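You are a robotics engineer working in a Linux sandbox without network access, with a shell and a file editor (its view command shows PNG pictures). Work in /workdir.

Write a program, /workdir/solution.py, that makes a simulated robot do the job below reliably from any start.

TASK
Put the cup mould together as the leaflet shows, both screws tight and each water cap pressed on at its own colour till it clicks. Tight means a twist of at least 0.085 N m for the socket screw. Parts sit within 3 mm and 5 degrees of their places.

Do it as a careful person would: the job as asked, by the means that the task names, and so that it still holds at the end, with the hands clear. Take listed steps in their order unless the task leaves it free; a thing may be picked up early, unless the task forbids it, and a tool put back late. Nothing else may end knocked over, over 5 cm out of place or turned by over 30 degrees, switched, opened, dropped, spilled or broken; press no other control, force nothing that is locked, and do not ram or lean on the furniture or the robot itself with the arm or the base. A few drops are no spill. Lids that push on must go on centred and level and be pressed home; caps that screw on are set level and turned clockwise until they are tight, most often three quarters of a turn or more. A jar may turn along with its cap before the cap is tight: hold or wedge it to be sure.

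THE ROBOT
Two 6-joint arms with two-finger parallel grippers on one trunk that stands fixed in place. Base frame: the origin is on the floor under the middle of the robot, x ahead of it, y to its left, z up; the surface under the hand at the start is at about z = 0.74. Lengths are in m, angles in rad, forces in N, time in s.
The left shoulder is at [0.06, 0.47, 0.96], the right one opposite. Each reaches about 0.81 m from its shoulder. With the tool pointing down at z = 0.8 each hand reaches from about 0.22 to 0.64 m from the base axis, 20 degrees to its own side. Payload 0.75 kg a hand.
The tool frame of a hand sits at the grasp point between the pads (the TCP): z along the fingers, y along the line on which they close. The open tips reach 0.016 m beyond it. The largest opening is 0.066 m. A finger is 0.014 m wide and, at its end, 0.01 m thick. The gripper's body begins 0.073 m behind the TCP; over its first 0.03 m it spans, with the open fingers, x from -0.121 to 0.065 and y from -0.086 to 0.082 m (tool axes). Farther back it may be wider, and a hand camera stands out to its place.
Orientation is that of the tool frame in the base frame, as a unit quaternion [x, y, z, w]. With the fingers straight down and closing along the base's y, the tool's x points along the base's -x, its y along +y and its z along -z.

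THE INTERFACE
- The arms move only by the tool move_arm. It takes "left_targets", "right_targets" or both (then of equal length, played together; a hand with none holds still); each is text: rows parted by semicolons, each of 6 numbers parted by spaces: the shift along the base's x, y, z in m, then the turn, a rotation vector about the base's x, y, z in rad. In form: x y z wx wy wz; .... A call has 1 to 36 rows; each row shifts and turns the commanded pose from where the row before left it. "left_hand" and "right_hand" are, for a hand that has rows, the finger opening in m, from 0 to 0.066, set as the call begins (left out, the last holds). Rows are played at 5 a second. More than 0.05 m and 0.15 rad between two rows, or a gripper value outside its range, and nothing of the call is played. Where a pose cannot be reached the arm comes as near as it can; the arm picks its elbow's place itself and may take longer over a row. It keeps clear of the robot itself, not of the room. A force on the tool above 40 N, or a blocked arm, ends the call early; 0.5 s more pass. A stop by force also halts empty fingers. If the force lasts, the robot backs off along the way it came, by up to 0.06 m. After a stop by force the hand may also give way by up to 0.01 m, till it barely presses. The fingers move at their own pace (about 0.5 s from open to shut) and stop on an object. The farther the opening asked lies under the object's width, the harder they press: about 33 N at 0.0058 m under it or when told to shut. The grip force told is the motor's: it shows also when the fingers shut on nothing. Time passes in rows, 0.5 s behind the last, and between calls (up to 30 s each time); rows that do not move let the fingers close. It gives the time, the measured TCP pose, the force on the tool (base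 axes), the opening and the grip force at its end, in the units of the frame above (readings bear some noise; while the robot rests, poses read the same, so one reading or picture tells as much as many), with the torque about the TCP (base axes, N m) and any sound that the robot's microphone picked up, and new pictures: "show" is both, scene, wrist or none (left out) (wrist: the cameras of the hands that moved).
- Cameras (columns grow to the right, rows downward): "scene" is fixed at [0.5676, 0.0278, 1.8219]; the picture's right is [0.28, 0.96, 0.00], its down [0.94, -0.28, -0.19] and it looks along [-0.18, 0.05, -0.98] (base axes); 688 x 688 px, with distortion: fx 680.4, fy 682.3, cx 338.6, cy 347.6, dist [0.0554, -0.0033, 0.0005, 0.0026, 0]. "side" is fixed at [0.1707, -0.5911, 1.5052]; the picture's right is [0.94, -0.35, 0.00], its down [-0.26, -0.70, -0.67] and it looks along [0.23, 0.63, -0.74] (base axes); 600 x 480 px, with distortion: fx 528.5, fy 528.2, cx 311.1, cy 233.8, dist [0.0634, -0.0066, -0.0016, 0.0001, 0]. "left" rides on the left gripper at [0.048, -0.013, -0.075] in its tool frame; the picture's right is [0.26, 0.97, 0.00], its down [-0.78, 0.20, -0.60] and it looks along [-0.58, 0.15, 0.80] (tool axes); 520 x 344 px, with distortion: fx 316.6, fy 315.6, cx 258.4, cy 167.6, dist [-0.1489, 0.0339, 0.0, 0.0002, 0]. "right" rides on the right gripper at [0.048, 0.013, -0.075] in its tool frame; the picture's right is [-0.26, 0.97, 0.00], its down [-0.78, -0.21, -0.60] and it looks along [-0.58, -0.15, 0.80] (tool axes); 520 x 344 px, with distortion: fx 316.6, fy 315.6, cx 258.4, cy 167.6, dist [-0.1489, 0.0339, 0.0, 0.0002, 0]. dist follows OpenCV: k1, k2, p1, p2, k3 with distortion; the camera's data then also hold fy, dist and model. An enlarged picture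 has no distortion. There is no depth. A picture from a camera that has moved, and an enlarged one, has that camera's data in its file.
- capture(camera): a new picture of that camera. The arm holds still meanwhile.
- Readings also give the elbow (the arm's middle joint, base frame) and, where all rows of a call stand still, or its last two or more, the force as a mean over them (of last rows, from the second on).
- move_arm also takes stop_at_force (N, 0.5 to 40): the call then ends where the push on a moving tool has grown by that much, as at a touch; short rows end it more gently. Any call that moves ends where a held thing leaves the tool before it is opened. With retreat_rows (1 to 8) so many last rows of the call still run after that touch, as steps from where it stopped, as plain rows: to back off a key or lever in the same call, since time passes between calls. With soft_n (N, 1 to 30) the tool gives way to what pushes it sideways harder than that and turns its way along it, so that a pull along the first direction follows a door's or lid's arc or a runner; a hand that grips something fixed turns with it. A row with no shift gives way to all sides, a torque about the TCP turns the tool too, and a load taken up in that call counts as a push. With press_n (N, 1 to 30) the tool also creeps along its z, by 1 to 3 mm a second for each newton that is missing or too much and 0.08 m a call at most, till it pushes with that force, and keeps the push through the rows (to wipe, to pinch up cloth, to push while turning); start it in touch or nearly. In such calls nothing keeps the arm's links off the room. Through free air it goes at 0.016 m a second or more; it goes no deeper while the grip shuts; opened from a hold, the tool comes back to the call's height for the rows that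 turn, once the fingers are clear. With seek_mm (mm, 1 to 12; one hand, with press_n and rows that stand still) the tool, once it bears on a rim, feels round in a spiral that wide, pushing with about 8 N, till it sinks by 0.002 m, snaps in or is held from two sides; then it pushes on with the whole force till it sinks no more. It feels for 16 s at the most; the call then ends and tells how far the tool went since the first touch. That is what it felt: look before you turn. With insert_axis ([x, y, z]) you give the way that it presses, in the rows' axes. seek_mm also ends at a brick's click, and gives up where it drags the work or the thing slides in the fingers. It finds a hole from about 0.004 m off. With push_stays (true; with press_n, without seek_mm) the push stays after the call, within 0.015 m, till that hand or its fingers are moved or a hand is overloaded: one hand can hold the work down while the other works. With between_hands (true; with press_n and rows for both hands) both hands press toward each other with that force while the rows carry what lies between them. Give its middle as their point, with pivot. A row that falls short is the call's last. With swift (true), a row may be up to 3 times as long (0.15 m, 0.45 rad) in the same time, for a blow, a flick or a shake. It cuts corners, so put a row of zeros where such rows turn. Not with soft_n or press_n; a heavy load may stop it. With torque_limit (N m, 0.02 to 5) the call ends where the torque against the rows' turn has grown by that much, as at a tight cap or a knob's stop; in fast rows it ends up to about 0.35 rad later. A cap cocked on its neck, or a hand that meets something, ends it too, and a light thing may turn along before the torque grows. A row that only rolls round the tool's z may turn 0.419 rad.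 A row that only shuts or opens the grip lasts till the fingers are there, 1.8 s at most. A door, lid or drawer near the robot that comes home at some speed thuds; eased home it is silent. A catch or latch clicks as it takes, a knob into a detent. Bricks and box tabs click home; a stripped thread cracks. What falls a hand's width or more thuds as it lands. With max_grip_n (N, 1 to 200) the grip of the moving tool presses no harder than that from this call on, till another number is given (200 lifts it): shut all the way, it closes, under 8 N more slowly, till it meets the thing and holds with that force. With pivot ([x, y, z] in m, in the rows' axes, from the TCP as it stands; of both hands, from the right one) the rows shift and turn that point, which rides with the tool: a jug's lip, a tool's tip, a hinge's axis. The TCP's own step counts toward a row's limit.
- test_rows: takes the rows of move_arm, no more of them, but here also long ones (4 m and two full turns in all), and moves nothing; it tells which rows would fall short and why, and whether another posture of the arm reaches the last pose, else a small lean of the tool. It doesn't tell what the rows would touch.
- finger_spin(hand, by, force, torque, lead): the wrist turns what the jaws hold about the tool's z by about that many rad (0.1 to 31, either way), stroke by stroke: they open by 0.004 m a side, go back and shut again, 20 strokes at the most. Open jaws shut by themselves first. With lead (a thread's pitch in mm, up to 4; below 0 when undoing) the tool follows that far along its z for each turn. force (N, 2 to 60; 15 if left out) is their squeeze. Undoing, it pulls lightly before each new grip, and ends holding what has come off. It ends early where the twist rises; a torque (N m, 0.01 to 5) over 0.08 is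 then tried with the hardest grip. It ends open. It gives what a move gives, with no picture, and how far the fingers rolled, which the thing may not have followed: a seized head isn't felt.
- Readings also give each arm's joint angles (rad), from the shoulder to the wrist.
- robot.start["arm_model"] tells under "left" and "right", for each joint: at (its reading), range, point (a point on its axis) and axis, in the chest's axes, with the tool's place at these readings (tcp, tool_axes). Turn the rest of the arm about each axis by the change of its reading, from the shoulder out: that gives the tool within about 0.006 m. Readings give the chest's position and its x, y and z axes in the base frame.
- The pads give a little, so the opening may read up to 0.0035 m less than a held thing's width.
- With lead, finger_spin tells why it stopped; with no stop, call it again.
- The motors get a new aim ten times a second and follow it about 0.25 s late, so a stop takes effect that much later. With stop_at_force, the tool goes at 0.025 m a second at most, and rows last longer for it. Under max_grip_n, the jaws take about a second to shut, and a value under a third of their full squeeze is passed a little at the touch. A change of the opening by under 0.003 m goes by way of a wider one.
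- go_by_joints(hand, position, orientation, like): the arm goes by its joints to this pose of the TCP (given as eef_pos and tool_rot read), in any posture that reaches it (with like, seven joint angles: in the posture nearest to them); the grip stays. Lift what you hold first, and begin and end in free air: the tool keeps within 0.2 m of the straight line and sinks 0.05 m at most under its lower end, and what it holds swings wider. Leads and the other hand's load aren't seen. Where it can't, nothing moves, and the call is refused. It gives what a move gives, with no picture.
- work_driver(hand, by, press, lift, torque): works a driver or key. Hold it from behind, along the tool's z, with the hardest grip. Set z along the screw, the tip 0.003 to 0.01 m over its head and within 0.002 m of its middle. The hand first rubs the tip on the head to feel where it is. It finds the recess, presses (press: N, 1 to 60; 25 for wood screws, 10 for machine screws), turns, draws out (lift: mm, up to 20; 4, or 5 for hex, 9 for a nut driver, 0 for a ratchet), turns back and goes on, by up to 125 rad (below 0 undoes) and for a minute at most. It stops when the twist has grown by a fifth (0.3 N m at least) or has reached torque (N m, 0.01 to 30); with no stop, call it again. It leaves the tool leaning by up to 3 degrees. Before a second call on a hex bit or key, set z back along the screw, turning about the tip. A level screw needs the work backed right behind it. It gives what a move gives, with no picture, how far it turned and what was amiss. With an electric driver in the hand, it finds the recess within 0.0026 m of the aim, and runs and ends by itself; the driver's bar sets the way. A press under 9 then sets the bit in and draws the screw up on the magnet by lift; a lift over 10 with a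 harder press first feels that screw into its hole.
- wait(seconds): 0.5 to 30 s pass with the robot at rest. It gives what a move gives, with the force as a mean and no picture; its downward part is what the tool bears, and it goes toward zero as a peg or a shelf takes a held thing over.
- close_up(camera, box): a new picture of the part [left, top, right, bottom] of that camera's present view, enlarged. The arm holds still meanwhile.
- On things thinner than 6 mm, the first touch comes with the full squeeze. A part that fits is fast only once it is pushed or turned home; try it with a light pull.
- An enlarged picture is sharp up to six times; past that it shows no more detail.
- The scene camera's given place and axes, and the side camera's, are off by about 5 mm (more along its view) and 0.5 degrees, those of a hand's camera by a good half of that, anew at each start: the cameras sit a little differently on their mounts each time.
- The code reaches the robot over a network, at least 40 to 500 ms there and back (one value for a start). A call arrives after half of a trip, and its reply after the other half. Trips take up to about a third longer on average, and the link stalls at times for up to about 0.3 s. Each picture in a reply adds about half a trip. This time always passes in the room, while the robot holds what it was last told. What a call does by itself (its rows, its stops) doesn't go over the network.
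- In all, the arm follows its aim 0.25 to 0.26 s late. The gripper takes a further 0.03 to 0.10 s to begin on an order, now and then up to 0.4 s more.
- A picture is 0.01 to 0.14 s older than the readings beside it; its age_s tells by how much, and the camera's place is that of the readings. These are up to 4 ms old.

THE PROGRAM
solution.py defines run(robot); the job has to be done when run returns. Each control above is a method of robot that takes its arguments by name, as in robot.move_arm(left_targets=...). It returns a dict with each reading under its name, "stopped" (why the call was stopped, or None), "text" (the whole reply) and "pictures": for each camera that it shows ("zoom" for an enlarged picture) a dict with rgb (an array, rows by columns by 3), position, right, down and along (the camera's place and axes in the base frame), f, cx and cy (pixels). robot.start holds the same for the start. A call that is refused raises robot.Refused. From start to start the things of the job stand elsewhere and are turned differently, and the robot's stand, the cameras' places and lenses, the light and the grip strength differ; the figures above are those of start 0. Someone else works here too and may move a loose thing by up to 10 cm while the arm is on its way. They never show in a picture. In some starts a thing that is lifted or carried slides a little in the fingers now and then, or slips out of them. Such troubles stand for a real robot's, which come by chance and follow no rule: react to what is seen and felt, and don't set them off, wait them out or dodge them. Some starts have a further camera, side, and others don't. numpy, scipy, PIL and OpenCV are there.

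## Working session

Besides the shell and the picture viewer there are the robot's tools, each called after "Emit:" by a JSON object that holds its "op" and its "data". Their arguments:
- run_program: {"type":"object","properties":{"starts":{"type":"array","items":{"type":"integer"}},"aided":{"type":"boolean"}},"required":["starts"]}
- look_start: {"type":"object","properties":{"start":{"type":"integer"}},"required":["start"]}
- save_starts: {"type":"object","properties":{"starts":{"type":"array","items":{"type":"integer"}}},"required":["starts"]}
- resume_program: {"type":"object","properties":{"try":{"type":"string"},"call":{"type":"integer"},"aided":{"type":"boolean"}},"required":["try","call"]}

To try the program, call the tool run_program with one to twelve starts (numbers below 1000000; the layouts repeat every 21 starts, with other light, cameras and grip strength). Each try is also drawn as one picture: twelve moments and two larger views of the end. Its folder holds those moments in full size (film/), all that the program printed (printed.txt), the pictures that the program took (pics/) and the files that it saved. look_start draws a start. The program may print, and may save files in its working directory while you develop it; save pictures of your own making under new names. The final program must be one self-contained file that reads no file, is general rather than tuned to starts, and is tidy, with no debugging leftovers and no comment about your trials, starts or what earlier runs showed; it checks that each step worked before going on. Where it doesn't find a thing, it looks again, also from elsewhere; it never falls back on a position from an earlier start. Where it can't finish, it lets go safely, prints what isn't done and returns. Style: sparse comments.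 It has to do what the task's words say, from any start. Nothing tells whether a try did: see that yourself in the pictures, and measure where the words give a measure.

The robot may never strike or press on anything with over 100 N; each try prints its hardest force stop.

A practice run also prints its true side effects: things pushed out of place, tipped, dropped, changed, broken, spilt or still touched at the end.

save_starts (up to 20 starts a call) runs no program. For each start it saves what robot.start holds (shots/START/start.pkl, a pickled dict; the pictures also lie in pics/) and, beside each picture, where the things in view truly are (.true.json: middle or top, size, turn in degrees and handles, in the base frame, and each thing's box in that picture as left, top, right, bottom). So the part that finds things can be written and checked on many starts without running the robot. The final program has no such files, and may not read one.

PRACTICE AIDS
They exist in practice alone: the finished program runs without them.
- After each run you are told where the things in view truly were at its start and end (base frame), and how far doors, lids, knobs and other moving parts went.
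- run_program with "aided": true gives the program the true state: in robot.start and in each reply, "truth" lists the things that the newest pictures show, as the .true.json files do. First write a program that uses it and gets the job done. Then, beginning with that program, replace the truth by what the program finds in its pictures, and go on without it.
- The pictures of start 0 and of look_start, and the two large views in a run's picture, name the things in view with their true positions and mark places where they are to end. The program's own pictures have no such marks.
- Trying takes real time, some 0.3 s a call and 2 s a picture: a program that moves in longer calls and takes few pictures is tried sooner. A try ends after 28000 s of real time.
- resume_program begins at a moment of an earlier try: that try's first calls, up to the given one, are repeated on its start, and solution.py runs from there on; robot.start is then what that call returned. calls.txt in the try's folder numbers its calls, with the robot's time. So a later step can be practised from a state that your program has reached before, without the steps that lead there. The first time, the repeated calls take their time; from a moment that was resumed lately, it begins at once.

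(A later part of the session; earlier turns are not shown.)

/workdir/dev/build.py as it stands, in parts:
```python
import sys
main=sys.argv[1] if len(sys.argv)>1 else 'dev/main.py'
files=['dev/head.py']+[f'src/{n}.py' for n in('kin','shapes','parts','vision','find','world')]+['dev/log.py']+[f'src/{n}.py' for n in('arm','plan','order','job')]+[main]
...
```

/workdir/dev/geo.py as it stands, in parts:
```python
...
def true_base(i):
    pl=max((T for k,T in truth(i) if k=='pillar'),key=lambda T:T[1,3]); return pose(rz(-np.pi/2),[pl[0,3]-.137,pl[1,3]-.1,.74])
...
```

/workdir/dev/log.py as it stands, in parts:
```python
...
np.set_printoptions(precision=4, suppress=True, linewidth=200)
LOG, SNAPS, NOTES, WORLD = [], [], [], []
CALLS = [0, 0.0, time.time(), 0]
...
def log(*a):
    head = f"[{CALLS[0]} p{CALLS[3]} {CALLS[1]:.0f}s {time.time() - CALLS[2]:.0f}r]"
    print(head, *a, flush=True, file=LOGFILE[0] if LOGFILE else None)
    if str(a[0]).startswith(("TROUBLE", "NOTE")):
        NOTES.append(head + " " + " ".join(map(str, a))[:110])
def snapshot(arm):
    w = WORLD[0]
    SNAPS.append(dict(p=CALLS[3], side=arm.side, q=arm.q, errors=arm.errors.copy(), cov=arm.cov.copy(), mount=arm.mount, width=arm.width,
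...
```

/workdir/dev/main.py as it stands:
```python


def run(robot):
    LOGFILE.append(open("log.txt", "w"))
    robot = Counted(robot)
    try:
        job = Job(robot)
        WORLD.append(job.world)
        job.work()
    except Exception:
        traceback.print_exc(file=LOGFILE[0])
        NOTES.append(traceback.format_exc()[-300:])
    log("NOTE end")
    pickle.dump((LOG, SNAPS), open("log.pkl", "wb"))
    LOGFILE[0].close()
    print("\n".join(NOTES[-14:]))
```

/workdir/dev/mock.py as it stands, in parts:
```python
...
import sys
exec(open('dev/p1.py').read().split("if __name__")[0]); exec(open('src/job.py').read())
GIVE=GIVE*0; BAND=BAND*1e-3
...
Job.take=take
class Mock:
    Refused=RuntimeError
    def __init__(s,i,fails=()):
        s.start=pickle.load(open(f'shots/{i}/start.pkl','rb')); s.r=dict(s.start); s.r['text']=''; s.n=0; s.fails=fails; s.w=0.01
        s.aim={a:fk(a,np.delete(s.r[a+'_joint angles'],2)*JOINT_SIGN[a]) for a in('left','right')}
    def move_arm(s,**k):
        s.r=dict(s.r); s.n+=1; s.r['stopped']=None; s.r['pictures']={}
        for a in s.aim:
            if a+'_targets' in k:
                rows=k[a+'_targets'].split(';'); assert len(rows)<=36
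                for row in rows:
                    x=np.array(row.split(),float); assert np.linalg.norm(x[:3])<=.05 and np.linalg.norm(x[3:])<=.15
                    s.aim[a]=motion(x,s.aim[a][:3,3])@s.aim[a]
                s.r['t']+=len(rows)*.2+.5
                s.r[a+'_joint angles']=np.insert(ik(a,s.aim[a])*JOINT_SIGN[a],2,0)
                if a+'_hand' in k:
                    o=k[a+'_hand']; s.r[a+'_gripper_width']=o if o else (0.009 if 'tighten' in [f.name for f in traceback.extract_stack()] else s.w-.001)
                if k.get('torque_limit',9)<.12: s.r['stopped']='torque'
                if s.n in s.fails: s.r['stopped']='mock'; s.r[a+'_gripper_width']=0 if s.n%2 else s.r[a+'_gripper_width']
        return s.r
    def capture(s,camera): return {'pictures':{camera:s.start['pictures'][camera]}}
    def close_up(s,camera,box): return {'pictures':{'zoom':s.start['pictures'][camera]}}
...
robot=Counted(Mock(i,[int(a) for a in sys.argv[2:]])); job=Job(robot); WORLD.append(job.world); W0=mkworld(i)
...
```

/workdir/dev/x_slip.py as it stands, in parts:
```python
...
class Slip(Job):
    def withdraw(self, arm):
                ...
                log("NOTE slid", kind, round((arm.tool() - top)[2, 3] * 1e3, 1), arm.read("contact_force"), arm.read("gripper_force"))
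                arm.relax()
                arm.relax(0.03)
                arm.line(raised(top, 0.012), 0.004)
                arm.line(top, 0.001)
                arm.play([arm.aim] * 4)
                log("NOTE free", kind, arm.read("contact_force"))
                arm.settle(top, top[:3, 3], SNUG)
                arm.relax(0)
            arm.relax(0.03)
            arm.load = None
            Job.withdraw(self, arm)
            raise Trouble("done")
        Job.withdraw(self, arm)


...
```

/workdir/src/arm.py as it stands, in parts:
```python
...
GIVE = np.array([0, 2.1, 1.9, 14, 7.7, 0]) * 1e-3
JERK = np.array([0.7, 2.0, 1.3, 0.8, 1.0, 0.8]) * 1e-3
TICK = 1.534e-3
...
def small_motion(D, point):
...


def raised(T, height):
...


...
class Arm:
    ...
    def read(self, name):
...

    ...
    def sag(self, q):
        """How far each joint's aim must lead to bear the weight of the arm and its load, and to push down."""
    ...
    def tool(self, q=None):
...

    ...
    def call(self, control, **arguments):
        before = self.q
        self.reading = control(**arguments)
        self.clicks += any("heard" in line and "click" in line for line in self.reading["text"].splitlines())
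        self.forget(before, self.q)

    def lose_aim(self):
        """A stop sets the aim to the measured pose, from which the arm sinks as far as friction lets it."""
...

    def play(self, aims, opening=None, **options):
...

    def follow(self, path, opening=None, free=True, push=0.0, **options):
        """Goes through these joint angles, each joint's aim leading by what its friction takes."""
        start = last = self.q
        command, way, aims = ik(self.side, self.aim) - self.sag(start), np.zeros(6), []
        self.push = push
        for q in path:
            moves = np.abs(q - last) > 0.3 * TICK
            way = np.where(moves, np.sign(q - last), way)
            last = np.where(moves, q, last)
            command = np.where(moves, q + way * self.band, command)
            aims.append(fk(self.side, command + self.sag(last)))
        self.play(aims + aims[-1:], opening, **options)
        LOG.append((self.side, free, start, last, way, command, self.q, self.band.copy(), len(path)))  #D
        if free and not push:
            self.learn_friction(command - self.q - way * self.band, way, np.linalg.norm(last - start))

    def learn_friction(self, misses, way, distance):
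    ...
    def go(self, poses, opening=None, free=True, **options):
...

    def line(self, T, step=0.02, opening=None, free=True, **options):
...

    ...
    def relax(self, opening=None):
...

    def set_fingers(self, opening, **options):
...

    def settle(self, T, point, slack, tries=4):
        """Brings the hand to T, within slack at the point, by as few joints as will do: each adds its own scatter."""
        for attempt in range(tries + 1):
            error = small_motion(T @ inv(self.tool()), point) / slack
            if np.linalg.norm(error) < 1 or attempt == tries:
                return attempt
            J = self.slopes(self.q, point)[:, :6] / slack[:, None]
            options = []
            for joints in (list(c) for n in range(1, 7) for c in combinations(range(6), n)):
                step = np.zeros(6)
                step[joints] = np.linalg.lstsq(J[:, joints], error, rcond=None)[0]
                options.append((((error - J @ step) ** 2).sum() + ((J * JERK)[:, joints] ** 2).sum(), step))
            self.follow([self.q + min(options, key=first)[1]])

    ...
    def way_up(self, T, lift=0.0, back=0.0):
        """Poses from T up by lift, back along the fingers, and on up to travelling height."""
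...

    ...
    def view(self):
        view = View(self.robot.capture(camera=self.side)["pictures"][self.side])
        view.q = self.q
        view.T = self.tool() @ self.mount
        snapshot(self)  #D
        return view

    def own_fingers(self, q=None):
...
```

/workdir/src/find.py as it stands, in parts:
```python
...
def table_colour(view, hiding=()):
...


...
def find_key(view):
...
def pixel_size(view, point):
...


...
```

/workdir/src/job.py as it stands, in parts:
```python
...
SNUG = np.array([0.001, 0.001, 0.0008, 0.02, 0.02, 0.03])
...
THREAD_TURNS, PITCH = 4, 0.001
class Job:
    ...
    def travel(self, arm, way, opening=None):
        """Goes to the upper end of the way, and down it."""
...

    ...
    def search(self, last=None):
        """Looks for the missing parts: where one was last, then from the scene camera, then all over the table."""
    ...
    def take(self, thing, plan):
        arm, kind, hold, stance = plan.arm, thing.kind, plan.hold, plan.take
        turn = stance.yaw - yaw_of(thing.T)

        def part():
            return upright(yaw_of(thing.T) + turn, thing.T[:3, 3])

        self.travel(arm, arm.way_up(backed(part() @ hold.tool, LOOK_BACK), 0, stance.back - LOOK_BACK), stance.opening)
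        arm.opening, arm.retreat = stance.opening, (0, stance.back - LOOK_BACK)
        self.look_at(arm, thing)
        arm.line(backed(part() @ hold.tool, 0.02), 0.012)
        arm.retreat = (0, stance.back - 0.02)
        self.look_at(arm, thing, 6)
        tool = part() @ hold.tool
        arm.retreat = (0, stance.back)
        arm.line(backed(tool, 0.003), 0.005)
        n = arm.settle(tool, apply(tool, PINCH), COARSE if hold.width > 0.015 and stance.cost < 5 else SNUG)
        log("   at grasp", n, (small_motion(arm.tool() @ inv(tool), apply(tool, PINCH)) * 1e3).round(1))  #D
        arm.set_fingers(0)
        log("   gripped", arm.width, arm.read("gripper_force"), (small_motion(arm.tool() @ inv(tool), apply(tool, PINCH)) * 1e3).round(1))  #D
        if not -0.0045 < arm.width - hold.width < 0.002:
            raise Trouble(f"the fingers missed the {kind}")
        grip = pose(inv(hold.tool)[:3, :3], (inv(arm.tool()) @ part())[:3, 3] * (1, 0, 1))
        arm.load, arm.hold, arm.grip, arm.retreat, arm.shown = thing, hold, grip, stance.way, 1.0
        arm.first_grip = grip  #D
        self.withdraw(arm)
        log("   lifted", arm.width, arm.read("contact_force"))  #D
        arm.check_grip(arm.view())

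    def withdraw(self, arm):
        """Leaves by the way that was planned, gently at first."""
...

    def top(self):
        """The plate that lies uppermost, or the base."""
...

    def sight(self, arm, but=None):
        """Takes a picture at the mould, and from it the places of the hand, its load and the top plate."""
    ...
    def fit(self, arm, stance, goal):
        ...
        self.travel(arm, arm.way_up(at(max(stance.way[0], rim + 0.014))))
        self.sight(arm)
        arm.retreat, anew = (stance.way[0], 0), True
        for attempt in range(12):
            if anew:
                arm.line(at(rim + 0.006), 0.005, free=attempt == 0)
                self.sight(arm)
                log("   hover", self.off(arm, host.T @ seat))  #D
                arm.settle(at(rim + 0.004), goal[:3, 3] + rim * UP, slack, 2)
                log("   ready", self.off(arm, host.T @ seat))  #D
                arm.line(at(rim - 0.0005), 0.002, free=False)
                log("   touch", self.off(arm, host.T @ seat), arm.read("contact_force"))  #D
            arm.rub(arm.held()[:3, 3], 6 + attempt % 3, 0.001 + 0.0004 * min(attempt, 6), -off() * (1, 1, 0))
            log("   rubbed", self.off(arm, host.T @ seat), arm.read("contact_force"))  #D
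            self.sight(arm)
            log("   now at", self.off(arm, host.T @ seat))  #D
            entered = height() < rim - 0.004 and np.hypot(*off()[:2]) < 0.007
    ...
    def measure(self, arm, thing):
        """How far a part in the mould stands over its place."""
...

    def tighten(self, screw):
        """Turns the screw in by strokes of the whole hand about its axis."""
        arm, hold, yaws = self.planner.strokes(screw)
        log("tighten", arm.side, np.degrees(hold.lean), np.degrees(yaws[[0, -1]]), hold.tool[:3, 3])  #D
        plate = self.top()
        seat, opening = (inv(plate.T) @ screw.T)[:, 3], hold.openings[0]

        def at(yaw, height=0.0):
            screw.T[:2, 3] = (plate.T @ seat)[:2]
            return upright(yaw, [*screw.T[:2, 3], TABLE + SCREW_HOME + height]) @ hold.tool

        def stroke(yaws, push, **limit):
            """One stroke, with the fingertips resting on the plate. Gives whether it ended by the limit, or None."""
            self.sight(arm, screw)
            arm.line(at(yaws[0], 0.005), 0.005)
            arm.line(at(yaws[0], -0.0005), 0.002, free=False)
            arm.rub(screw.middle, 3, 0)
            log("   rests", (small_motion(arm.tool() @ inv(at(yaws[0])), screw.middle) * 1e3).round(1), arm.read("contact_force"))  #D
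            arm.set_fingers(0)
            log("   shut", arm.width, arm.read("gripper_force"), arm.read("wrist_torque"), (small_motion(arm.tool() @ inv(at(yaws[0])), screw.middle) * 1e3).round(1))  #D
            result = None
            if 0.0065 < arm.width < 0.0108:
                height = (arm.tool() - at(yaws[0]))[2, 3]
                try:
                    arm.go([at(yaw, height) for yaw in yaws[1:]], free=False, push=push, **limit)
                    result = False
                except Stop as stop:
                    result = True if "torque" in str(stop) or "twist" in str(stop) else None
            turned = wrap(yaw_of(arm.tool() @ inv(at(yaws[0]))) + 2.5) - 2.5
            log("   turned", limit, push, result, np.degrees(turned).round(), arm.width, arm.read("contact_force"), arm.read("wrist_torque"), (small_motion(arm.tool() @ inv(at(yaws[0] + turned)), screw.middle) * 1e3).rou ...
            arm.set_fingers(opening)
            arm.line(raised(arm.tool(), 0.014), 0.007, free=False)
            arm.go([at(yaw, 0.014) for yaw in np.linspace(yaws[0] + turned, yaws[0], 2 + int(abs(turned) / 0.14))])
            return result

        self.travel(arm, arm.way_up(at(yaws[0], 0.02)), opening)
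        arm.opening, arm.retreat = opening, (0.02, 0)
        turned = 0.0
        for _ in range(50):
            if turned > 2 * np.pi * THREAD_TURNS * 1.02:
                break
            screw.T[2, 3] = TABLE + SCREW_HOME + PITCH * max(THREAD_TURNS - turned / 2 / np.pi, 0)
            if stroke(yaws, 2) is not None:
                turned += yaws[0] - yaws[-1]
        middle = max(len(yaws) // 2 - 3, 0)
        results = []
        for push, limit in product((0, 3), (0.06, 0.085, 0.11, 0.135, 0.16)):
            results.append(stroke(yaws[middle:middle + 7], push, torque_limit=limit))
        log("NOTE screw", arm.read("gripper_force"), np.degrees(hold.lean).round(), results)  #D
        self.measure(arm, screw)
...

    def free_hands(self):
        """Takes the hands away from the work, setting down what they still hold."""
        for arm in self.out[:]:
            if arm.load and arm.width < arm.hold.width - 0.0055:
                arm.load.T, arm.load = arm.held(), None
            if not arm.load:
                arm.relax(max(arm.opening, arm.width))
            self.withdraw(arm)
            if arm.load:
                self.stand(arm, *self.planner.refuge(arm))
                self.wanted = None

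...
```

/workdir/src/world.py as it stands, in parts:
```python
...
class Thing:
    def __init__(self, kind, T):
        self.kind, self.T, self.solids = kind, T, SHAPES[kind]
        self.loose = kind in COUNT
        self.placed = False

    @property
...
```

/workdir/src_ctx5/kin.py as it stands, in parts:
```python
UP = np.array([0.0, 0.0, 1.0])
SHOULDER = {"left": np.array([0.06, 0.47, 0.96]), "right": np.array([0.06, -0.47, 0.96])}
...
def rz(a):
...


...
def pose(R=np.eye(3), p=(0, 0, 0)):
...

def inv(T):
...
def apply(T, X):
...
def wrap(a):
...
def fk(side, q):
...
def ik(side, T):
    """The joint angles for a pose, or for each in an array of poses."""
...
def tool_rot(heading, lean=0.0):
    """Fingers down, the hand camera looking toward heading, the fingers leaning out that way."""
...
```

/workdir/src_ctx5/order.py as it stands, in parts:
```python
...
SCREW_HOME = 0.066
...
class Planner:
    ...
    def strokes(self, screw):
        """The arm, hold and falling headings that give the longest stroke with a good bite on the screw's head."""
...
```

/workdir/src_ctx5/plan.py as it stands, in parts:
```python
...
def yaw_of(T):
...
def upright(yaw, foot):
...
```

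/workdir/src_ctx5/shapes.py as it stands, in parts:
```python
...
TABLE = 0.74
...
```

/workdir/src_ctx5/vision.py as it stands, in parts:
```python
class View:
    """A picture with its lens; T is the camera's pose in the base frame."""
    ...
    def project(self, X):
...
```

```bash
cd /workdir; cat dev/sheet.py; ls runs/017_start0/pics | grep png | tail -3; ls runs/017_start2/pics | grep png | tail -3; ls runs/017_start6/pics | grep png| tail -3; python3 - <<'EOF'
import cv2,glob,numpy as np
ims=[]
for s in (0,2):
    f=sorted(glob.glob(f'runs/017_start{s}/pics/*.png'))[-2:]
    ims.append(np.hstack([cv2.resize(cv2.imread(x),None,fx=1.5,fy=1.5) for x in f]))
cv2.imwrite('my/z.png',np.vstack(ims))
EOF
```

```text
import sys,cv2,numpy as np,glob
# sheet.py cols scale run:picindex ...   (picindex = pN of the log)
cols,scale=int(sys.argv[1]),float(sys.argv[2])
ims=[]
for a in sys.argv[3:]:
    if ':' in a: run,a=a.split(':')
    fs=sorted((f for f in glob.glob(f'runs/{run}/pics/*.png') if '/000_' not in f),key=lambda f:int(f.split('/')[-1].split('_')[0]))
    im=cv2.imread(fs[int(a)-1]); H,W=int(344*scale),int(520*scale)
    k=min(H/im.shape[0],W/im.shape[1]); im=cv2.resize(im,None,fx=k,fy=k,interpolation=cv2.INTER_AREA if k<1 else cv2.INTER_CUBIC)[:H,:W]; im=np.pad(im,((0,H-im.shape[0]),(0,W-im.shape[1]),(0,0)))
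    cv2.putText(im,run[4:]+' '+a,(4,16),0,.55,(0,255,255),2); ims.append(im)
while len(ims)%cols: ims.append(ims[0]*0)
cv2.imwrite('my/z.png',np.vstack([np.hstack(ims[i:i+cols]) for i in range(0,len(ims),cols)]))
377_right.png
395_right.png
397_right.png
374_left.png
392_left.png
396_right.png
385_left.png
403_left.png
407_right.png
```

View /workdir/my/z.png

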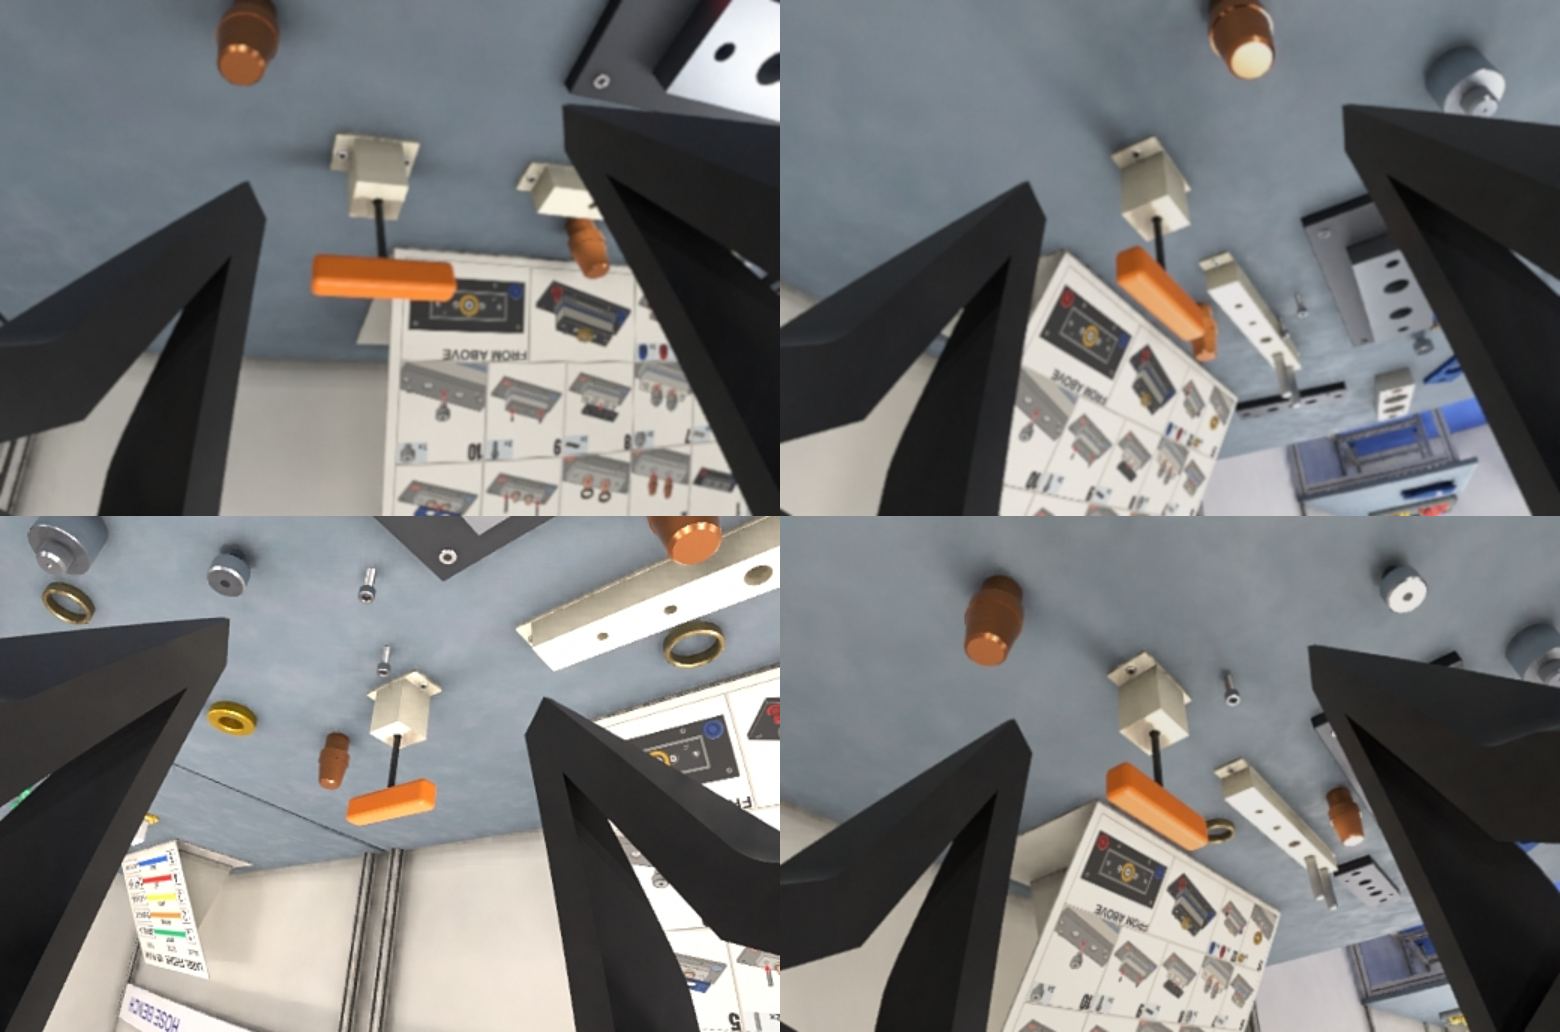

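```bash
cd /workdir; export OMP_NUM_THREADS=1 OPENBLAS_NUM_THREADS=1; sed -n 1,60p dev/geo.py; cat > dev/k6.py <<'EOF'
exec(open('dev/p1.py').read().split("if __name__")[0])
for i in range(20):
    st=pickle.load(open(f'shots/{i}/start.pkl','rb')); v=View(st['pictures']['scene']); v.white=table_colour(v)
    B=true_base(i); K=find_key(v)
    S=[apply(B,(s*.057,s*.017,0)) for s in (1,-1)]
    d=lambda p:np.round([np.hypot(*(p-SHOULDER[a])[:2]) for a in ('left','right')],2)
    print(i,B[:2,3].round(3),round(np.degrees(yaw_of(B))),((inv(B)@K)[:2,3]*1e3).round(),round(np.degrees(yaw_of(K))),'key',d(apply(B,(.24,.135,0))),'screws',d(S[0]),d(S[1]),list(st['pictures']))
EOF
python3 dev/k6.py
```

```text
import pickle,sys
exec(''.join(open(f).read() for f in ('dev/head.py','src/kin.py','src/shapes.py','src/parts.py','src/vision.py','src/find.py','src/world.py','dev/log.py','src/arm.py','src/plan.py','src/order.py')))
np.set_printoptions(precision=4,suppress=True,linewidth=160)
def fitgen(view,solids,T,basis,others=(),reaches=(12,8,5,3,2,2,2)):
    for reach in reaches:
        E=outline(view,solids,T,others,3); uv,n=pixels_and_normals(view,E,T); d,w=nearest_edges(view,uv,n,reach)
        def mv(x): return pose(rot(x[3:])@T[:3,:3],T[:3,3]+x[:3])
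        J=np.stack([((pixels_and_normals(view,E,mv(np.eye(6)[b]*1e-5))[0]-uv)*n).sum(1)/1e-5 for b in basis],1)
        x=np.zeros(len(basis))
        for it in range(5):
            ww=w/(1+((d-J@x)/(reach/4))**2); x=np.linalg.lstsq(J*np.sqrt(ww)[:,None],d*np.sqrt(ww),rcond=None)[0]
        X=np.zeros(6); X[list(basis)]=x; T=mv(X)
    return T
def coarse(view,solids,T,R=60,others=()):
    E=outline(view,solids,T,others,4); uv,n=pixels_and_normals(view,E,T)
    gx=cv2.Sobel(view.img,-1,1,0)/8; gy=cv2.Sobel(view.img,-1,0,1)/8
    S=np.zeros((2*R+1,2*R+1)); maps={}
    for (u,v),m in zip(uv.round().astype(int),n):
        b=int(round(np.arctan2(m[1],m[0])/np.pi*8))%8
        if b not in maps:
            c,s=np.cos(b*np.pi/8),np.sin(b*np.pi/8); r=np.maximum(np.linalg.norm(gx*c+gy*s,axis=2)-np.linalg.norm(gx*s-gy*c,axis=2),0)
            maps[b]=np.pad(cv2.GaussianBlur(r/(r+6),(0,0),1.5),R)
        S+=maps[b][v:v+2*R+1,u:u+2*R+1]
    j,i=np.unravel_index(S.argmax(),S.shape)
    return np.array([i-R,j-R])
def shift_plane(view,T,duv):
    p=T[:3,3]; J=np.stack([(view.project(p+e*1e-4)-view.project(p))/1e-4 for e in np.eye(3)[:2]],1)
    return pose(T[:3,:3],p+np.r_[np.linalg.solve(J,duv),0])
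def draw(view,items,scale=1,crop=None,others=()):
    im=cv2.resize(view.rgb,None,fx=scale,fy=scale,interpolation=cv2.INTER_CUBIC)
    for k,(solids,T) in enumerate(items):
        E=outline(view,solids,T,[b for j,b in enumerate(items) if j!=k]+list(others),4/scale); uv=pixels_and_normals(view,E,T)[0]
        for u,v in (uv+.5)*scale-.5: cv2.circle(im,(int(u*16),int(v*16)),12,(0,255,0),-1,cv2.LINE_AA,4)
    if crop is not None:
        (u,v),h=crop; u,v=int(u*scale),int(v*scale); im=np.pad(im,((h,h),(h,h),(0,0)))[v:v+2*h,u:u+2*h]
    return im
NAME={'copper core':'core','brass stripper ring':'ring','guide pillar':'pillar','steel cavity insert':'insert','socket screw':'screw','sprue bush':'bush','wide locating ring':'collar','blue water cap':'blue cap','blue stripper plate':'stripper','thick cavity plate':'cavity','black runner plate':'runner'}
def dimfit(build,p0,obs,prior=1.0,reaches=(10,8,6,5,4,3,3,2,2),verbose=True):
    """obs: list of [view,T,sigma6,others]"""
    names=list(p0); x=np.array([p0[k] for k in names],float); x0=x.copy(); T0=[o[1].copy() for o in obs]
    acc=[np.zeros(6) for o in obs]
    for reach in reaches:
        rows=[];res=[];ws=[]
        for k,o in enumerate(obs):
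            view,T,sig=o[:3]; others=o[3] if len(o)>3 else []
            own=apply(inv(T),view.T[:3,3]); S=build(**dict(zip(names,x)))
            steps=[3*np.linalg.norm(own-(s.lo+s.hi)/2)/view.f[0] for s in S]
            def allc(x): return np.vstack([c for s,st in zip(build(**dict(zip(names,x))),steps) for c in s.curves(own,st)])
            E=allc(x); X=apply(T,E[:,:3]); seen=view.within(view.project(X))&~hidden(X,view.T[:3,3],[(S,T),*others])
            E=E[seen]; uv,n=pixels_and_normals(view,E,T); d,w=nearest_edges(view,uv,n,reach)
            J=np.zeros((len(E),len(x)+6*len(obs)))
            for i in range(len(x)):
                for eps in (1e-4,-1e-4):
                    xx=x.copy(); xx[i]+=eps; E2=allc(xx)
                    if len(E2)==len(seen): break
                J[:,i]=((pixels_and_normals(view,E2[seen],T)[0]-uv)*n).sum(1)/eps
            for b in range(6):
                e=np.eye(6)[b]*1e-6
                J[:,len(x)+6*k+b]=((pixels_and_normals(view,E,pose(rot(e[3:])@T[:3,:3],T[:3,3]+e[:3]))[0]-uv)*n).sum(1)/1e-6
            rows.append(J);res.append(d);ws.append(w)
0 [0.46 0.03] -90 [238. 142.] -90 key [0.87 0.59] screws [0.65 0.61] [0.54 0.68] ['scene', 'right', 'left', 'side']
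1 [ 0.46 -0.02] -90 [248. 124.] -90 key [0.91 0.57] screws [0.69 0.57] [0.58 0.64] ['scene', 'right', 'left', 'side']
2 [ 0.41 -0.07] -90 [318. 112.] -27 key [0.92 0.51] screws [0.7 0.5] [0.59 0.57] ['scene', 'right', 'left', 'side']
3 [ 0.46 -0.02] -90 [246. 138.] -90 key [0.91 0.57] screws [0.69 0.57] [0.58 0.64] ['scene', 'right', 'left', 'side']
4 [ 0.46 -0.02] -90 [222. 124.] -84 key [0.91 0.57] screws [0.69 0.57] [0.58 0.64] ['scene', 'right', 'left', 'side']
5 [0.51 0.18] -90 [240. 142.] -84 key [0.79 0.71] screws [0.58 0.75] [0.49 0.83] ['scene', 'right', 'left', 'side']
6 [0.46 0.08] -90 [238. 144.] 87 key [0.83 0.62] screws [0.61 0.65] [0.51 0.72] ['scene', 'right', 'left', 'side']
7 [ 0.41 -0.02] -90 [282. 134.] 72 key [0.88 0.53] screws [0.66 0.54] [0.55 0.61] ['scene', 'right', 'left', 'side']
8 [0.51 0.03] -90 [248. 132.] -84 key [0.9  0.64] screws [0.68 0.64] [0.58 0.71] ['scene', 'right', 'left', 'side']
9 [0.46 0.03] -90 [236. 130.] -90 key [0.87 0.59] screws [0.65 0.61] [0.54 0.68] ['scene', 'right', 'left', 'side']
10 [ 0.46 -0.12] -90 [242. 118.] -90 key [0.99 0.55] screws [0.77 0.51] [0.66 0.56] ['scene', 'right', 'left', 'side']
11 [0.46 0.08] -90 [244. 140.] -90 key [0.83 0.62] screws [0.61 0.65] [0.51 0.72] ['scene', 'right', 'left', 'side']
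12 [ 0.46 -0.02] -90 [246. 142.] -90 key [0.91 0.57] screws [0.69 0.57] [0.58 0.64] ['scene', 'right', 'left', 'side']
13 [0.51 0.13] -90 [238. 126.] -84 key [0.82 0.69] screws [0.61 0.72] [0.52 0.79] ['scene', 'right', 'left', 'side']
14 [ 0.46 -0.02] -90 [242. 126.] -84 key [0.91 0.57] screws [0.69 0.57] [0.58 0.64] ['scene', 'right', 'left', 'side']
15 [ 0.46 -0.02] -90 [-156.  218.] -36 key [0.91 0.57] screws [0.69 0.57] [0.58 0.64] ['scene', 'right', 'left', 'side']
16 [0.46 0.03] -90 [240. 140.] -84 key [0.87 0.59] screws [0.65 0.61] [0.54 0.68] ['scene', 'right', 'left', 'side']
17 [0.46 0.03] -90 [236. 130.] -90 key [0.87 0.59] screws [0.65 0.61] [0.54 0.68] ['scene', 'right', 'left', 'side']
18 [0.51 0.13] -90 [242. 134.] -90 key [0.82 0.69] screws [0.61 0.72] [0.52 0.79] ['scene', 'right', 'left', 'side']
19 [0.46 0.03] -90 [240. 130.] -90 key [0.87 0.59] screws [0.65 0.61] [0.54 0.68] ['scene', 'right', 'left', 'side']
```

```bash
cd /workdir; for s in 2 6; do dev/L 016_start$s | grep "push\|slid\|free\|NOTE" | cut -c1-130; done | head -90
```

```text
[321 p18 512s 431r] NOTE pillar 1.6217006076921605 0.3839724354387525
[333 p20 529s 448r] push pillar 10 -0.07 [3.7, -3.1, 9.5] 0.0109 25.0
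[335 p20 532s 452r] push pillar 14 -0.07 [6.7, -6.2, 9.7] 0.0109 25.3
[337 p20 534s 455r] push pillar 17 0.35 [-2.6, 1.3, 10.1] 0.0109 24.8
[339 p20 537s 458r] push pillar 20 -0.39 [-0.7, -0.6, 10.4] 0.0109 24.8
[341 p20 540s 461r] push pillar 23 -0.38 [0.8, -1.0, 12.8] 0.0109 25.6
[343 p20 543s 464r] push pillar 26 -0.83 [-3.1, 3.1, 15.8] 0.0109 24.4
[345 p20 546s 467r] push pillar 29 -0.25 [-3.1, 2.3, 16.5] 0.0109 25.5
[347 p20 549s 469r] push pillar 32 -0.4 [-5.1, 4.2, 17.8] 0.0109 25.1
[349 p20 552s 473r] NOTE slid pillar 0.3 [-2.0, 2.4, 9.5] 25.2
[354 p20 561s 480r] NOTE free pillar [1.0, -0.9, 3.0]
[358 p20 566s 485r] push pillar 10 -1.61 [4.2, -2.2, 4.5] 0.0108 25.3
[360 p20 569s 488r] push pillar 14 -2.65 [7.6, -6.7, 8.3] 0.0108 24.8
[362 p20 572s 491r] push pillar 17 -1.27 [6.9, -7.1, 9.3] 0.0108 24.7
[364 p20 574s 493r] push pillar 20 -2.01 [-3.1, 3.5, 9.5] 0.0108 25.3
[366 p20 577s 496r] push pillar 23 -1.93 [3.9, -2.8, 12.3] 0.0108 24.5
[368 p20 580s 499r] push pillar 26 -1.42 [-4.3, 3.4, 12.4] 0.0108 25.5
[370 p20 583s 502r] push pillar 29 -1.86 [-2.5, 3.0, 14.6] 0.0108 25.0
[372 p20 586s 505r] push pillar 32 -2.58 [-2.8, 3.1, 15.8] 0.0108 25.3
[374 p20 590s 508r] NOTE slid pillar -2.0 [-6.0, 5.6, 6.8] 25.0
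[379 p20 598s 516r] NOTE free pillar [2.3, -0.9, 1.2]
[386 p20 606s 523r] push pillar 10 -0.23 [-2.8, 1.8, 2.4] 0.0106 24.5
[388 p20 608s 526r] push pillar 14 -0.58 [-7.2, 6.4, 2.8] 0.0106 24.9
[390 p20 611s 529r] push pillar 17 -1.17 [4.9, -4.5, 9.1] 0.0106 25.3
[392 p20 614s 532r] push pillar 20 -0.09 [-6.1, 4.0, 6.0] 0.0106 25.6
[394 p20 617s 534r] push pillar 23 -0.83 [6.1, -6.0, 12.2] 0.0106 24.7
[396 p20 620s 537r] push pillar 26 -1.57 [6.2, -5.6, 13.1] 0.0106 25.4
[398 p20 623s 541r] push pillar 29 -0.83 [-4.2, 2.2, 12.4] 0.0106 25.1
[400 p20 626s 543r] push pillar 32 -0.12 [6.7, -5.9, 16.7] 0.0106 25.0
[402 p20 630s 547r] NOTE slid pillar -0.8 [-8.6, 7.3, 4.6] 24.6
[407 p20 639s 553r] NOTE free pillar [-7.5, 6.5, 0.5]
[414 p20 648s 561r] NOTE done
[415 p20 649s 562r] NOTE screw 1.1412716281811763 0.0
[425 p22 674s 584r] push screw 10 -0.68 [-1.6, 0.2, 10.0] 0.009 24.9
[427 p22 677s 587r] push screw 14 -0.68 [1.6, 0.8, 11.9] 0.0089 24.8
[429 p22 680s 590r] push screw 17 -0.69 [-1.4, -0.7, 13.5] 0.0089 24.6
[431 p22 682s 593r] push screw 20 -1.6 [0.2, 0.3, 15.0] 0.0089 25.2
[433 p22 685s 596r] push screw 23 -2.04 [1.0, 1.6, 14.8] 0.0089 24.8
[435 p22 688s 599r] push screw 26 -5.21 [-0.6, -0.6, 14.5] 0.0084 25.5
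[437 p22 692s 603r] NOTE slid screw -4.7 [-4.4, -1.6, 9.3] 25.3
[442 p22 700s 611r] NOTE free screw [0.8, 1.1, 3.5]
[445 p22 704s 615r] push screw 10 0.45 [2.7, 0.6, 2.9] 0.0087 25.1
[447 p22 707s 618r] push screw 14 0.45 [2.8, 1.7, 5.7] 0.0087 25.1
[449 p22 710s 621r] push screw 17 0.45 [-0.3, -1.2, 8.5] 0.0087 25.0
[451 p22 713s 624r] push screw 20 -0.02 [2.2, 0.8, 9.3] 0.0087 24.8
[453 p22 716s 627r] push screw 23 -0.02 [-0.2, -0.8, 10.6] 0.0087 24.8
[455 p22 718s 629r] push screw 26 -0.02 [2.6, 1.0, 12.0] 0.0087 25.1
[457 p22 721s 632r] push screw 29 0.66 [-0.4, -0.5, 11.8] 0.0087 25.4
[459 p22 724s 635r] push screw 32 0.66 [-1.4, -0.6, 14.0] 0.0087 24.3
[461 p22 728s 639r] NOTE slid screw 0.2 [2.9, 2.6, 8.7] 25.0
[466 p22 736s 645r] NOTE free screw [-2.6, -1.2, 2.5]
[471 p22 742s 650r] push screw 10 -0.22 [3.2, 2.7, 1.7] 0.0088 24.7
[473 p22 745s 652r] push screw 14 0.7 [2.6, 2.3, 3.8] 0.0088 24.8
[475 p22 748s 655r] push screw 17 0.23 [1.9, 1.2, 6.3] 0.0088 25.6
[477 p22 751s 657r] push screw 20 0.23 [-1.0, 0.4, 6.6] 0.0088 25.0
[479 p22 754s 660r] push screw 23 0.23 [2.3, 1.0, 8.5] 0.0088 24.6
[481 p22 757s 663r] push screw 26 0.23 [0.3, -0.3, 9.2] 0.0088 24.9
[483 p22 760s 666r] push screw 29 0.23 [1.4, 0.4, 11.5] 0.0088 25.0
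[485 p22 763s 669r] push screw 32 -0.24 [-1.2, -1.0, 12.4] 0.0088 24.7
[487 p22 766s 673r] NOTE slid screw -0.2 [1.7, 1.4, 9.2] 24.9
[492 p22 776s 682r] NOTE free screw [-3.8, -1.6, 2.6]
[495 p22 782s 687r] NOTE done
[324 p21 516s 447r] NOTE pillar 0.9012810232328579 0.2617993877991494
[336 p23 533s 464r] push pillar 10 -1.43 [-4.6, 1.4, 6.2] 0.0107 21.0
[338 p23 536s 467r] push pillar 14 -1.22 [3.4, -3.1, 11.2] 0.0107 21.4
[340 p23 539s 470r] push pillar 17 -0.68 [1.8, -1.4, 12.2] 0.0107 21.5
[342 p23 542s 473r] push pillar 20 -1.33 [4.1, -3.0, 15.5] 0.0107 20.9
[344 p23 544s 476r] push pillar 23 -0.66 [-3.5, 2.1, 15.1] 0.0107 21.6
[346 p23 547s 479r] push pillar 26 -0.34 [-3.0, 1.3, 15.1] 0.0107 20.7
[348 p23 550s 484r] push pillar 29 -1.75 [4.3, -3.7, 18.0] 0.0107 21.0
[350 p23 553s 487r] push pillar 32 -1.29 [-2.3, 0.0, 19.3] 0.0107 20.8
[352 p23 557s 490r] NOTE slid pillar -1.7 [-0.7, -0.2, 6.6] 21.3
[357 p23 564s 496r] NOTE free pillar [0.5, -0.1, 1.5]
[364 p23 572s 503r] push pillar 10 -0.62 [1.7, -1.4, 2.5] 0.0111 21.0
[366 p23 575s 506r] push pillar 14 -1.18 [3.3, -2.5, 5.6] 0.0111 20.7
[368 p23 578s 509r] push pillar 17 -1.18 [-0.7, 0.6, 5.8] 0.0111 20.9
[370 p23 581s 513r] push pillar 20 -0.67 [-4.5, 2.4, 7.5] 0.0111 20.7
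[372 p23 584s 516r] push pillar 23 -0.67 [-0.8, 0.4, 10.7] 0.0111 21.0
[374 p23 586s 519r] push pillar 26 -0.62 [0.8, -1.5, 11.3] 0.0111 20.6
[376 p23 589s 521r] push pillar 29 -0.62 [0.7, -1.1, 13.3] 0.0111 21.1
[378 p23 592s 524r] push pillar 32 -0.64 [0.9, -1.2, 13.9] 0.0111 20.6
[380 p23 596s 528r] NOTE slid pillar -0.4 [-1.3, 0.0, 6.1] 21.2
[385 p23 604s 535r] NOTE free pillar [0.0, -0.4, 2.8]
[392 p23 612s 542r] push pillar 10 -0.11 [-3.1, 1.3, 2.1] 0.0107 20.9
[394 p23 616s 545r] push pillar 14 0.42 [-2.7, 0.9, 3.9] 0.0107 20.7
[396 p23 618s 548r] push pillar 17 0.47 [2.2, -1.5, 9.1] 0.0107 21.4
[398 p23 621s 551r] push pillar 20 0.47 [0.5, -0.4, 7.5] 0.0107 21.0
[400 p23 624s 554r] push pillar 23 -0.9 [-4.7, 2.0, 8.9] 0.0107 20.3
[402 p23 627s 556r] push pillar 26 0.14 [4.5, -2.5, 13.3] 0.0107 20.6
[404 p23 630s 560r] push pillar 29 0.14 [0.6, -0.7, 14.5] 0.0107 21.1
```

```bash
cd /workdir; cp -r src src_ctx6
python3 - <<'EOF'
import re
s=open('src/arm.py').read()
s=s.replace("JERK = np.array([0.7, 2.0, 1.3, 0.8, 1.0, 0.8]) * 1e-3","JERK = np.array([0.8, 2.0, 2.2, 0.9, 1.7, 1.0]) * 1e-3")
s=s.replace('''        self.clicks += any("heard" in line and "click" in line for line in self.reading["text"].splitlines())
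''','''        self.clicks += bool(re.search("heard.*(click|snap)", self.reading["text"]))
''')
old=s[s.index("    def follow(self"):s.index("        LOG.append((self.side")]
new='''    def follow(self, path, opening=None, free=True, push=0.0, **options):
        """Goes through these joint angles, each joint's aim leading by what its friction takes, and eases to rest."""
        start = last = self.q
        aims = [ik(self.side, self.aim)]
        command, way = aims[0] - self.sag(start), np.zeros(6)
        self.push = push
        for q in path:
            moves = np.abs(q - last) > 0.3 * TICK
            way = np.where(moves, np.sign(q - last), way)
            last = np.where(moves, q, last)
            command = np.where(moves, q + way * self.band, command)
            aims.append(command + self.sag(last))
        while np.abs(aims[-1] - aims[-2]).max() > 0.004:
            aims.insert(-1, (aims[-1] + aims[-2]) / 2)
        self.play([fk(self.side, q) for q in aims[1:] + aims[-1:]], opening, **options)
'''
s=s.replace(old,new)
s=s.replace("def settle(self, T, point, slack, tries=4):","def settle(self, T, point, slack, tries=10):")
s=s.replace('''        view.q = self.q
        view.T = self.tool() @ self.mount
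        snapshot(self)  #D
        return view
''','''        view.q, view.told = self.q, view.T
        view.T = self.tool() @ self.mount
        snapshot(self)  #D
        return view

    def enlarge(self, view, point, width):
        """An enlarged picture, about that wide at the point, of the view just taken."""
        extent = np.array([view.w, view.h]) * np.clip(width / pixel_size(view, point) / view.w, 1 / 6, 1)
        corner = np.clip(view.project(point) - extent / 2, 0, (view.w, view.h) - extent)
        box = [int(b) for b in (*corner, *(corner + extent))]
        near = View(self.robot.close_up(camera=self.side, box=box)["pictures"]["zoom"])
        near.T = view.T @ inv(view.told) @ near.T
        return near
''')
open('src/arm.py','w').write(s)
h=open('dev/head.py').read()
open('dev/head.py','w').write("import re\n"+h)
s=open('src/job.py').read()
s=s.replace("        arm.set_fingers(0)\n        log(\"   gripped\"","        arm.relax(0)\n        log(\"   gripped\"")
s=s.replace("goal[:3, 3] + rim * UP, slack, 2)","goal[:3, 3] + rim * UP, slack, 4)")
old=s[s.index("    def tighten(self"):s.index("    def free_hands")]
new='''    def tighten(self, screw):
        """Turns the screw in by strokes of the whole hand about its axis."""
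        arm, hold, yaws = self.planner.strokes(screw)
        log("tighten", arm.side, np.degrees(hold.lean), np.degrees(yaws[[0, -1]]), hold.tool[:3, 3])  #D
        plate = self.top()
        seat, opening = (inv(plate.T) @ screw.T)[:, 3], hold.openings[0]

        def at(yaw, height=0.0):
            screw.T[:2, 3] = (plate.T @ seat)[:2]
            return upright(yaw, [*screw.T[:2, 3], TABLE + SCREW_HOME + height]) @ hold.tool

        self.travel(arm, arm.way_up(at(yaws[0], 0.012)), opening)
        arm.opening, arm.retreat = opening, (0.02, 0)
        for _ in range(40):
            left = 2 * np.pi * THREAD_TURNS - screw.turned
            screw.T[2, 3] = TABLE + SCREW_HOME + PITCH * max(left / 2 / np.pi, 0)
            view = self.sight(arm, screw)
            DATA.append(("stroke", screw.turned, screw.T.copy(), view, arm.enlarge(view, apply(screw.T, 0.024 * UP), 0.03)))  #D
            if left < -0.7:
                break
            height, head = max(screw.T[2, 3] - TABLE - SCREW_HOME - 0.001, 0.0007), apply(screw.T, 0.021 * UP)
            arm.line(at(yaws[0], height + 0.001), 0.004)
            n = arm.settle(at(yaws[0], height), head, SNUG * (1, 1, 0.8, 1, 1, 1), 4)
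            arm.relax(0)
            log("   shut", n, arm.width, (small_motion(arm.tool() @ inv(at(yaws[0])), head) * 1e3).round(1))  #D
            yaw, bite = yaws[0], 0.0065 < arm.width < 0.0108
            if bite:
                try:
                    arm.go([at(y, height) for y in yaws[1:] if yaws[0] - y < left + 1], free=False)
                except Stop:
                    log("   stopped")  #D
                yaw -= wrap(yaws[0] - yaw_of(arm.tool() @ inv(hold.tool)) - 2) + 2
                screw.turned += yaws[0] - yaw
            log("   turned", np.degrees(screw.turned).round(), arm.width, arm.read("contact_force"), arm.read("wrist_torque"), (small_motion(arm.tool() @ inv(at(yaw)), head) * 1e3).round(1))  #D
            arm.relax(opening)
            arm.go([at(yaw, 0.006), *(at(y, 0.012) for y in np.linspace(yaw, yaws[0], 2 + int((yaws[0] - yaw) / 0.14)))])
        self.measure(arm, screw)
        self.experiment(arm, screw, hold, yaws)  #D
        self.tight.append(screw)
        self.withdraw(arm)

'''
s=s.replace(old,new)
open('src/job.py','w').write(s)
s=open('src/world.py').read()
s=s.replace("        self.placed = False\n","        self.placed, self.turned = False, 0.0\n")
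open('src/world.py','w').write(s)
s=open('dev/log.py').read()
s=s.replace("LOG, SNAPS, NOTES, WORLD = [], [], [], []","LOG, SNAPS, NOTES, WORLD, DATA = [], [], [], [], []\ndef dump():\n    def flat(x):\n        return dict(rgb=x.rgb, T=x.T, f=x.f, c=x.c, dist=x.dist) if isinstance(x, View) else x\n    pickle.dump((LOG, SNAPS), open('log.pkl', 'wb'))\n    pickle.dump([[flat(x) for x in d] for d in DATA], open('data.pkl', 'wb'))")
open('dev/log.py','w').write(s)
s=open('dev/main.py').read()
s=s.replace('''    pickle.dump((LOG, SNAPS), open("log.pkl", "wb"))\n''','''    dump()\n''')
open('dev/main.py','w').write(s)
EOF
cat > dev/x_tight.py <<'EOF'


def experiment(job, arm, screw, hold, yaws):
    if hold.lean > 0.01 or hasattr(job, "tested"):
        return
    job.tested = True
    p, yaw = np.r_[screw.T[:2, 3], TABLE], yaws[len(yaws) // 2 - 2]

    def at(tip, x=0.0012):
        R = tool_rot(yaw)
        return pose(R, p + (0.084 + tip + 0.0153) * UP - R[:, 0] * x)

    def roll(tag, angle, n, **k):
        q0 = arm.q
        try:
            if k.get("swift"):
                axis = arm.aim[:3, 2] * angle / n
                arm.aim = arm.aim @ pose(rz(angle))
                arm.call(job.robot.move_arm, **{arm.side + "_targets": ";".join(["0 0 0 %.5f %.5f %.5f" % tuple(axis)] * n + ["0 0 0 0 0 0"] * 2)}, swift=True)
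                if arm.reading["stopped"]:
                    arm.lose_aim()
            else:
                arm.play([arm.aim @ pose(rz(angle * (i + 1) / n)) for i in range(n)] + [arm.aim @ pose(rz(angle))] * 3, **k)
            s = "ran"
        except Stop as e:
            s = "STOP"
        log("  roll", tag, k, s, ((arm.q - q0) * 1e3).round(), arm.read("wrist_torque"), arm.width, arm.read("gripper_force"),
            "lag", round((ik(arm.side, arm.aim) - arm.q)[5] * 1e3, 1))

    arm.line(at(0.014), 0.02)
    for k in ["open", {}, "open", {}] + [{"torque_limit": l} for l in (0.04, 0.06, 0.08, 0.1, 0.12)] + [0.06, 0.085, 0.11, 0.15, None, {"swift": True}, {}, "end"]:
        view = job.sight(arm, screw)
        DATA.append((f"before {k}", screw.turned, screw.T.copy(), view, arm.enlarge(view, apply(screw.T, 0.024 * UP), 0.03)))
        if k == "end":
            break
        try:
            arm.line(at(0.003), 0.004)
            arm.settle(at(0.0013), p + 0.087 * UP, np.array([0.0006, 0.0006, 0.0005, 0.02, 0.02, 0.05]), 6)
            e = (inv(arm.tool()) @ np.r_[p + 0.09 * UP, 1])[:3] * 1e3
            if k == "open":
                roll("open", 0.5, 10)
            elif isinstance(k, dict):
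                arm.relax(0)
                roll(f"at {e.round(1)}", 0.8 if k.get("swift") else 0.5, 2 if k.get("swift") else 10, **k)
            else:
                arm.relax()
                arm.call(job.robot.finger_spin, hand=arm.side, by=0.8, force=60, lead=0.01, **({"torque": k} if k else {}))
                log("  spin", k, e.round(1), arm.reading["stopped"], arm.reading.get("fingers rolled"))
                arm.lose_aim()
        except Stop as s:
            log("  stop", s)
        arm.relax(0.024)
        arm.line(raised(arm.tool(), 0.012), 0.006, free=False)
        arm.line(at(0.014), 0.02)


Job.experiment = experiment
EOF
cat dev/main.py >> dev/x_tight.py; python3 dev/build.py dev/x_tight.py; sed -i 's/^class Mock:/Job.experiment=lambda *a:None\nclass Mock:/' dev/mock.py; export OMP_NUM_THREADS=1 OPENBLAS_NUM_THREADS=1; time python3 dev/mock.py 3; tail -20 my/mock.txt | cut -c1-200; for r in runs/008*; do ls $r/pics | grep -c side; done
```

```text
[693, 1266.5, 1797865230.5030136, 198]
[683 p195 1244s 25r]    in hand 0.9 [-0.  0.  0.] [ 0. -0. -0.]
[683 p195 1244s 25r]    top 0.9 [0. 0.]
[683 p195 1244s 25r]    sits [ 0.16  0.01  0.1  -0.01 -0.03  0.01]
[684 p195 1247s 25r]       TEXT 
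[684 p195 1247s 25r]    pressed 22 [ 0.16  0.02  0.1  -0.01 -0.03  0.01] [-0.4, -0.8, 0.1]
[685 p196 1247s 25r]    in hand 0.9 [-0.  0.  0.] [ 0. -0. -0.]
[685 p196 1247s 25r]    top 0.9 [0. 0.]
[685 p196 1247s 25r]    sits [ 0.16  0.02  0.1  -0.01 -0.03  0.01]
[686 p196 1251s 25r]       TEXT 
[686 p196 1251s 25r]    pressed 26 [ 0.16  0.02  0.1  -0.01 -0.03  0.01] [-0.4, -0.8, 0.1]
[687 p197 1251s 25r]    in hand 0.9 [-0.  0.  0.] [ 0. -0. -0.]
[687 p197 1251s 25r]    top 0.9 [0. 0.]
[687 p197 1251s 25r]    sits [ 0.16  0.02  0.1  -0.01 -0.03  0.01]
[688 p197 1252s 25r]       TEXT 
[689 p197 1253s 25r]       TEXT 
[690 p197 1255s 25r]       TEXT 
[691 p198 1255s 25r]    top 0.9 [0. 0.]
[691 p198 1255s 25r]    placed blue cap 0.9 [0. 0. 0. 0. 0. 0.]
[692 p198 1259s 25r]       TEXT 
[693 p198 1266s 25r]       TEXT 
4
4
4
4
4
4
real	0m25.809s
user	0m21.273s
sys	0m4.411s
```

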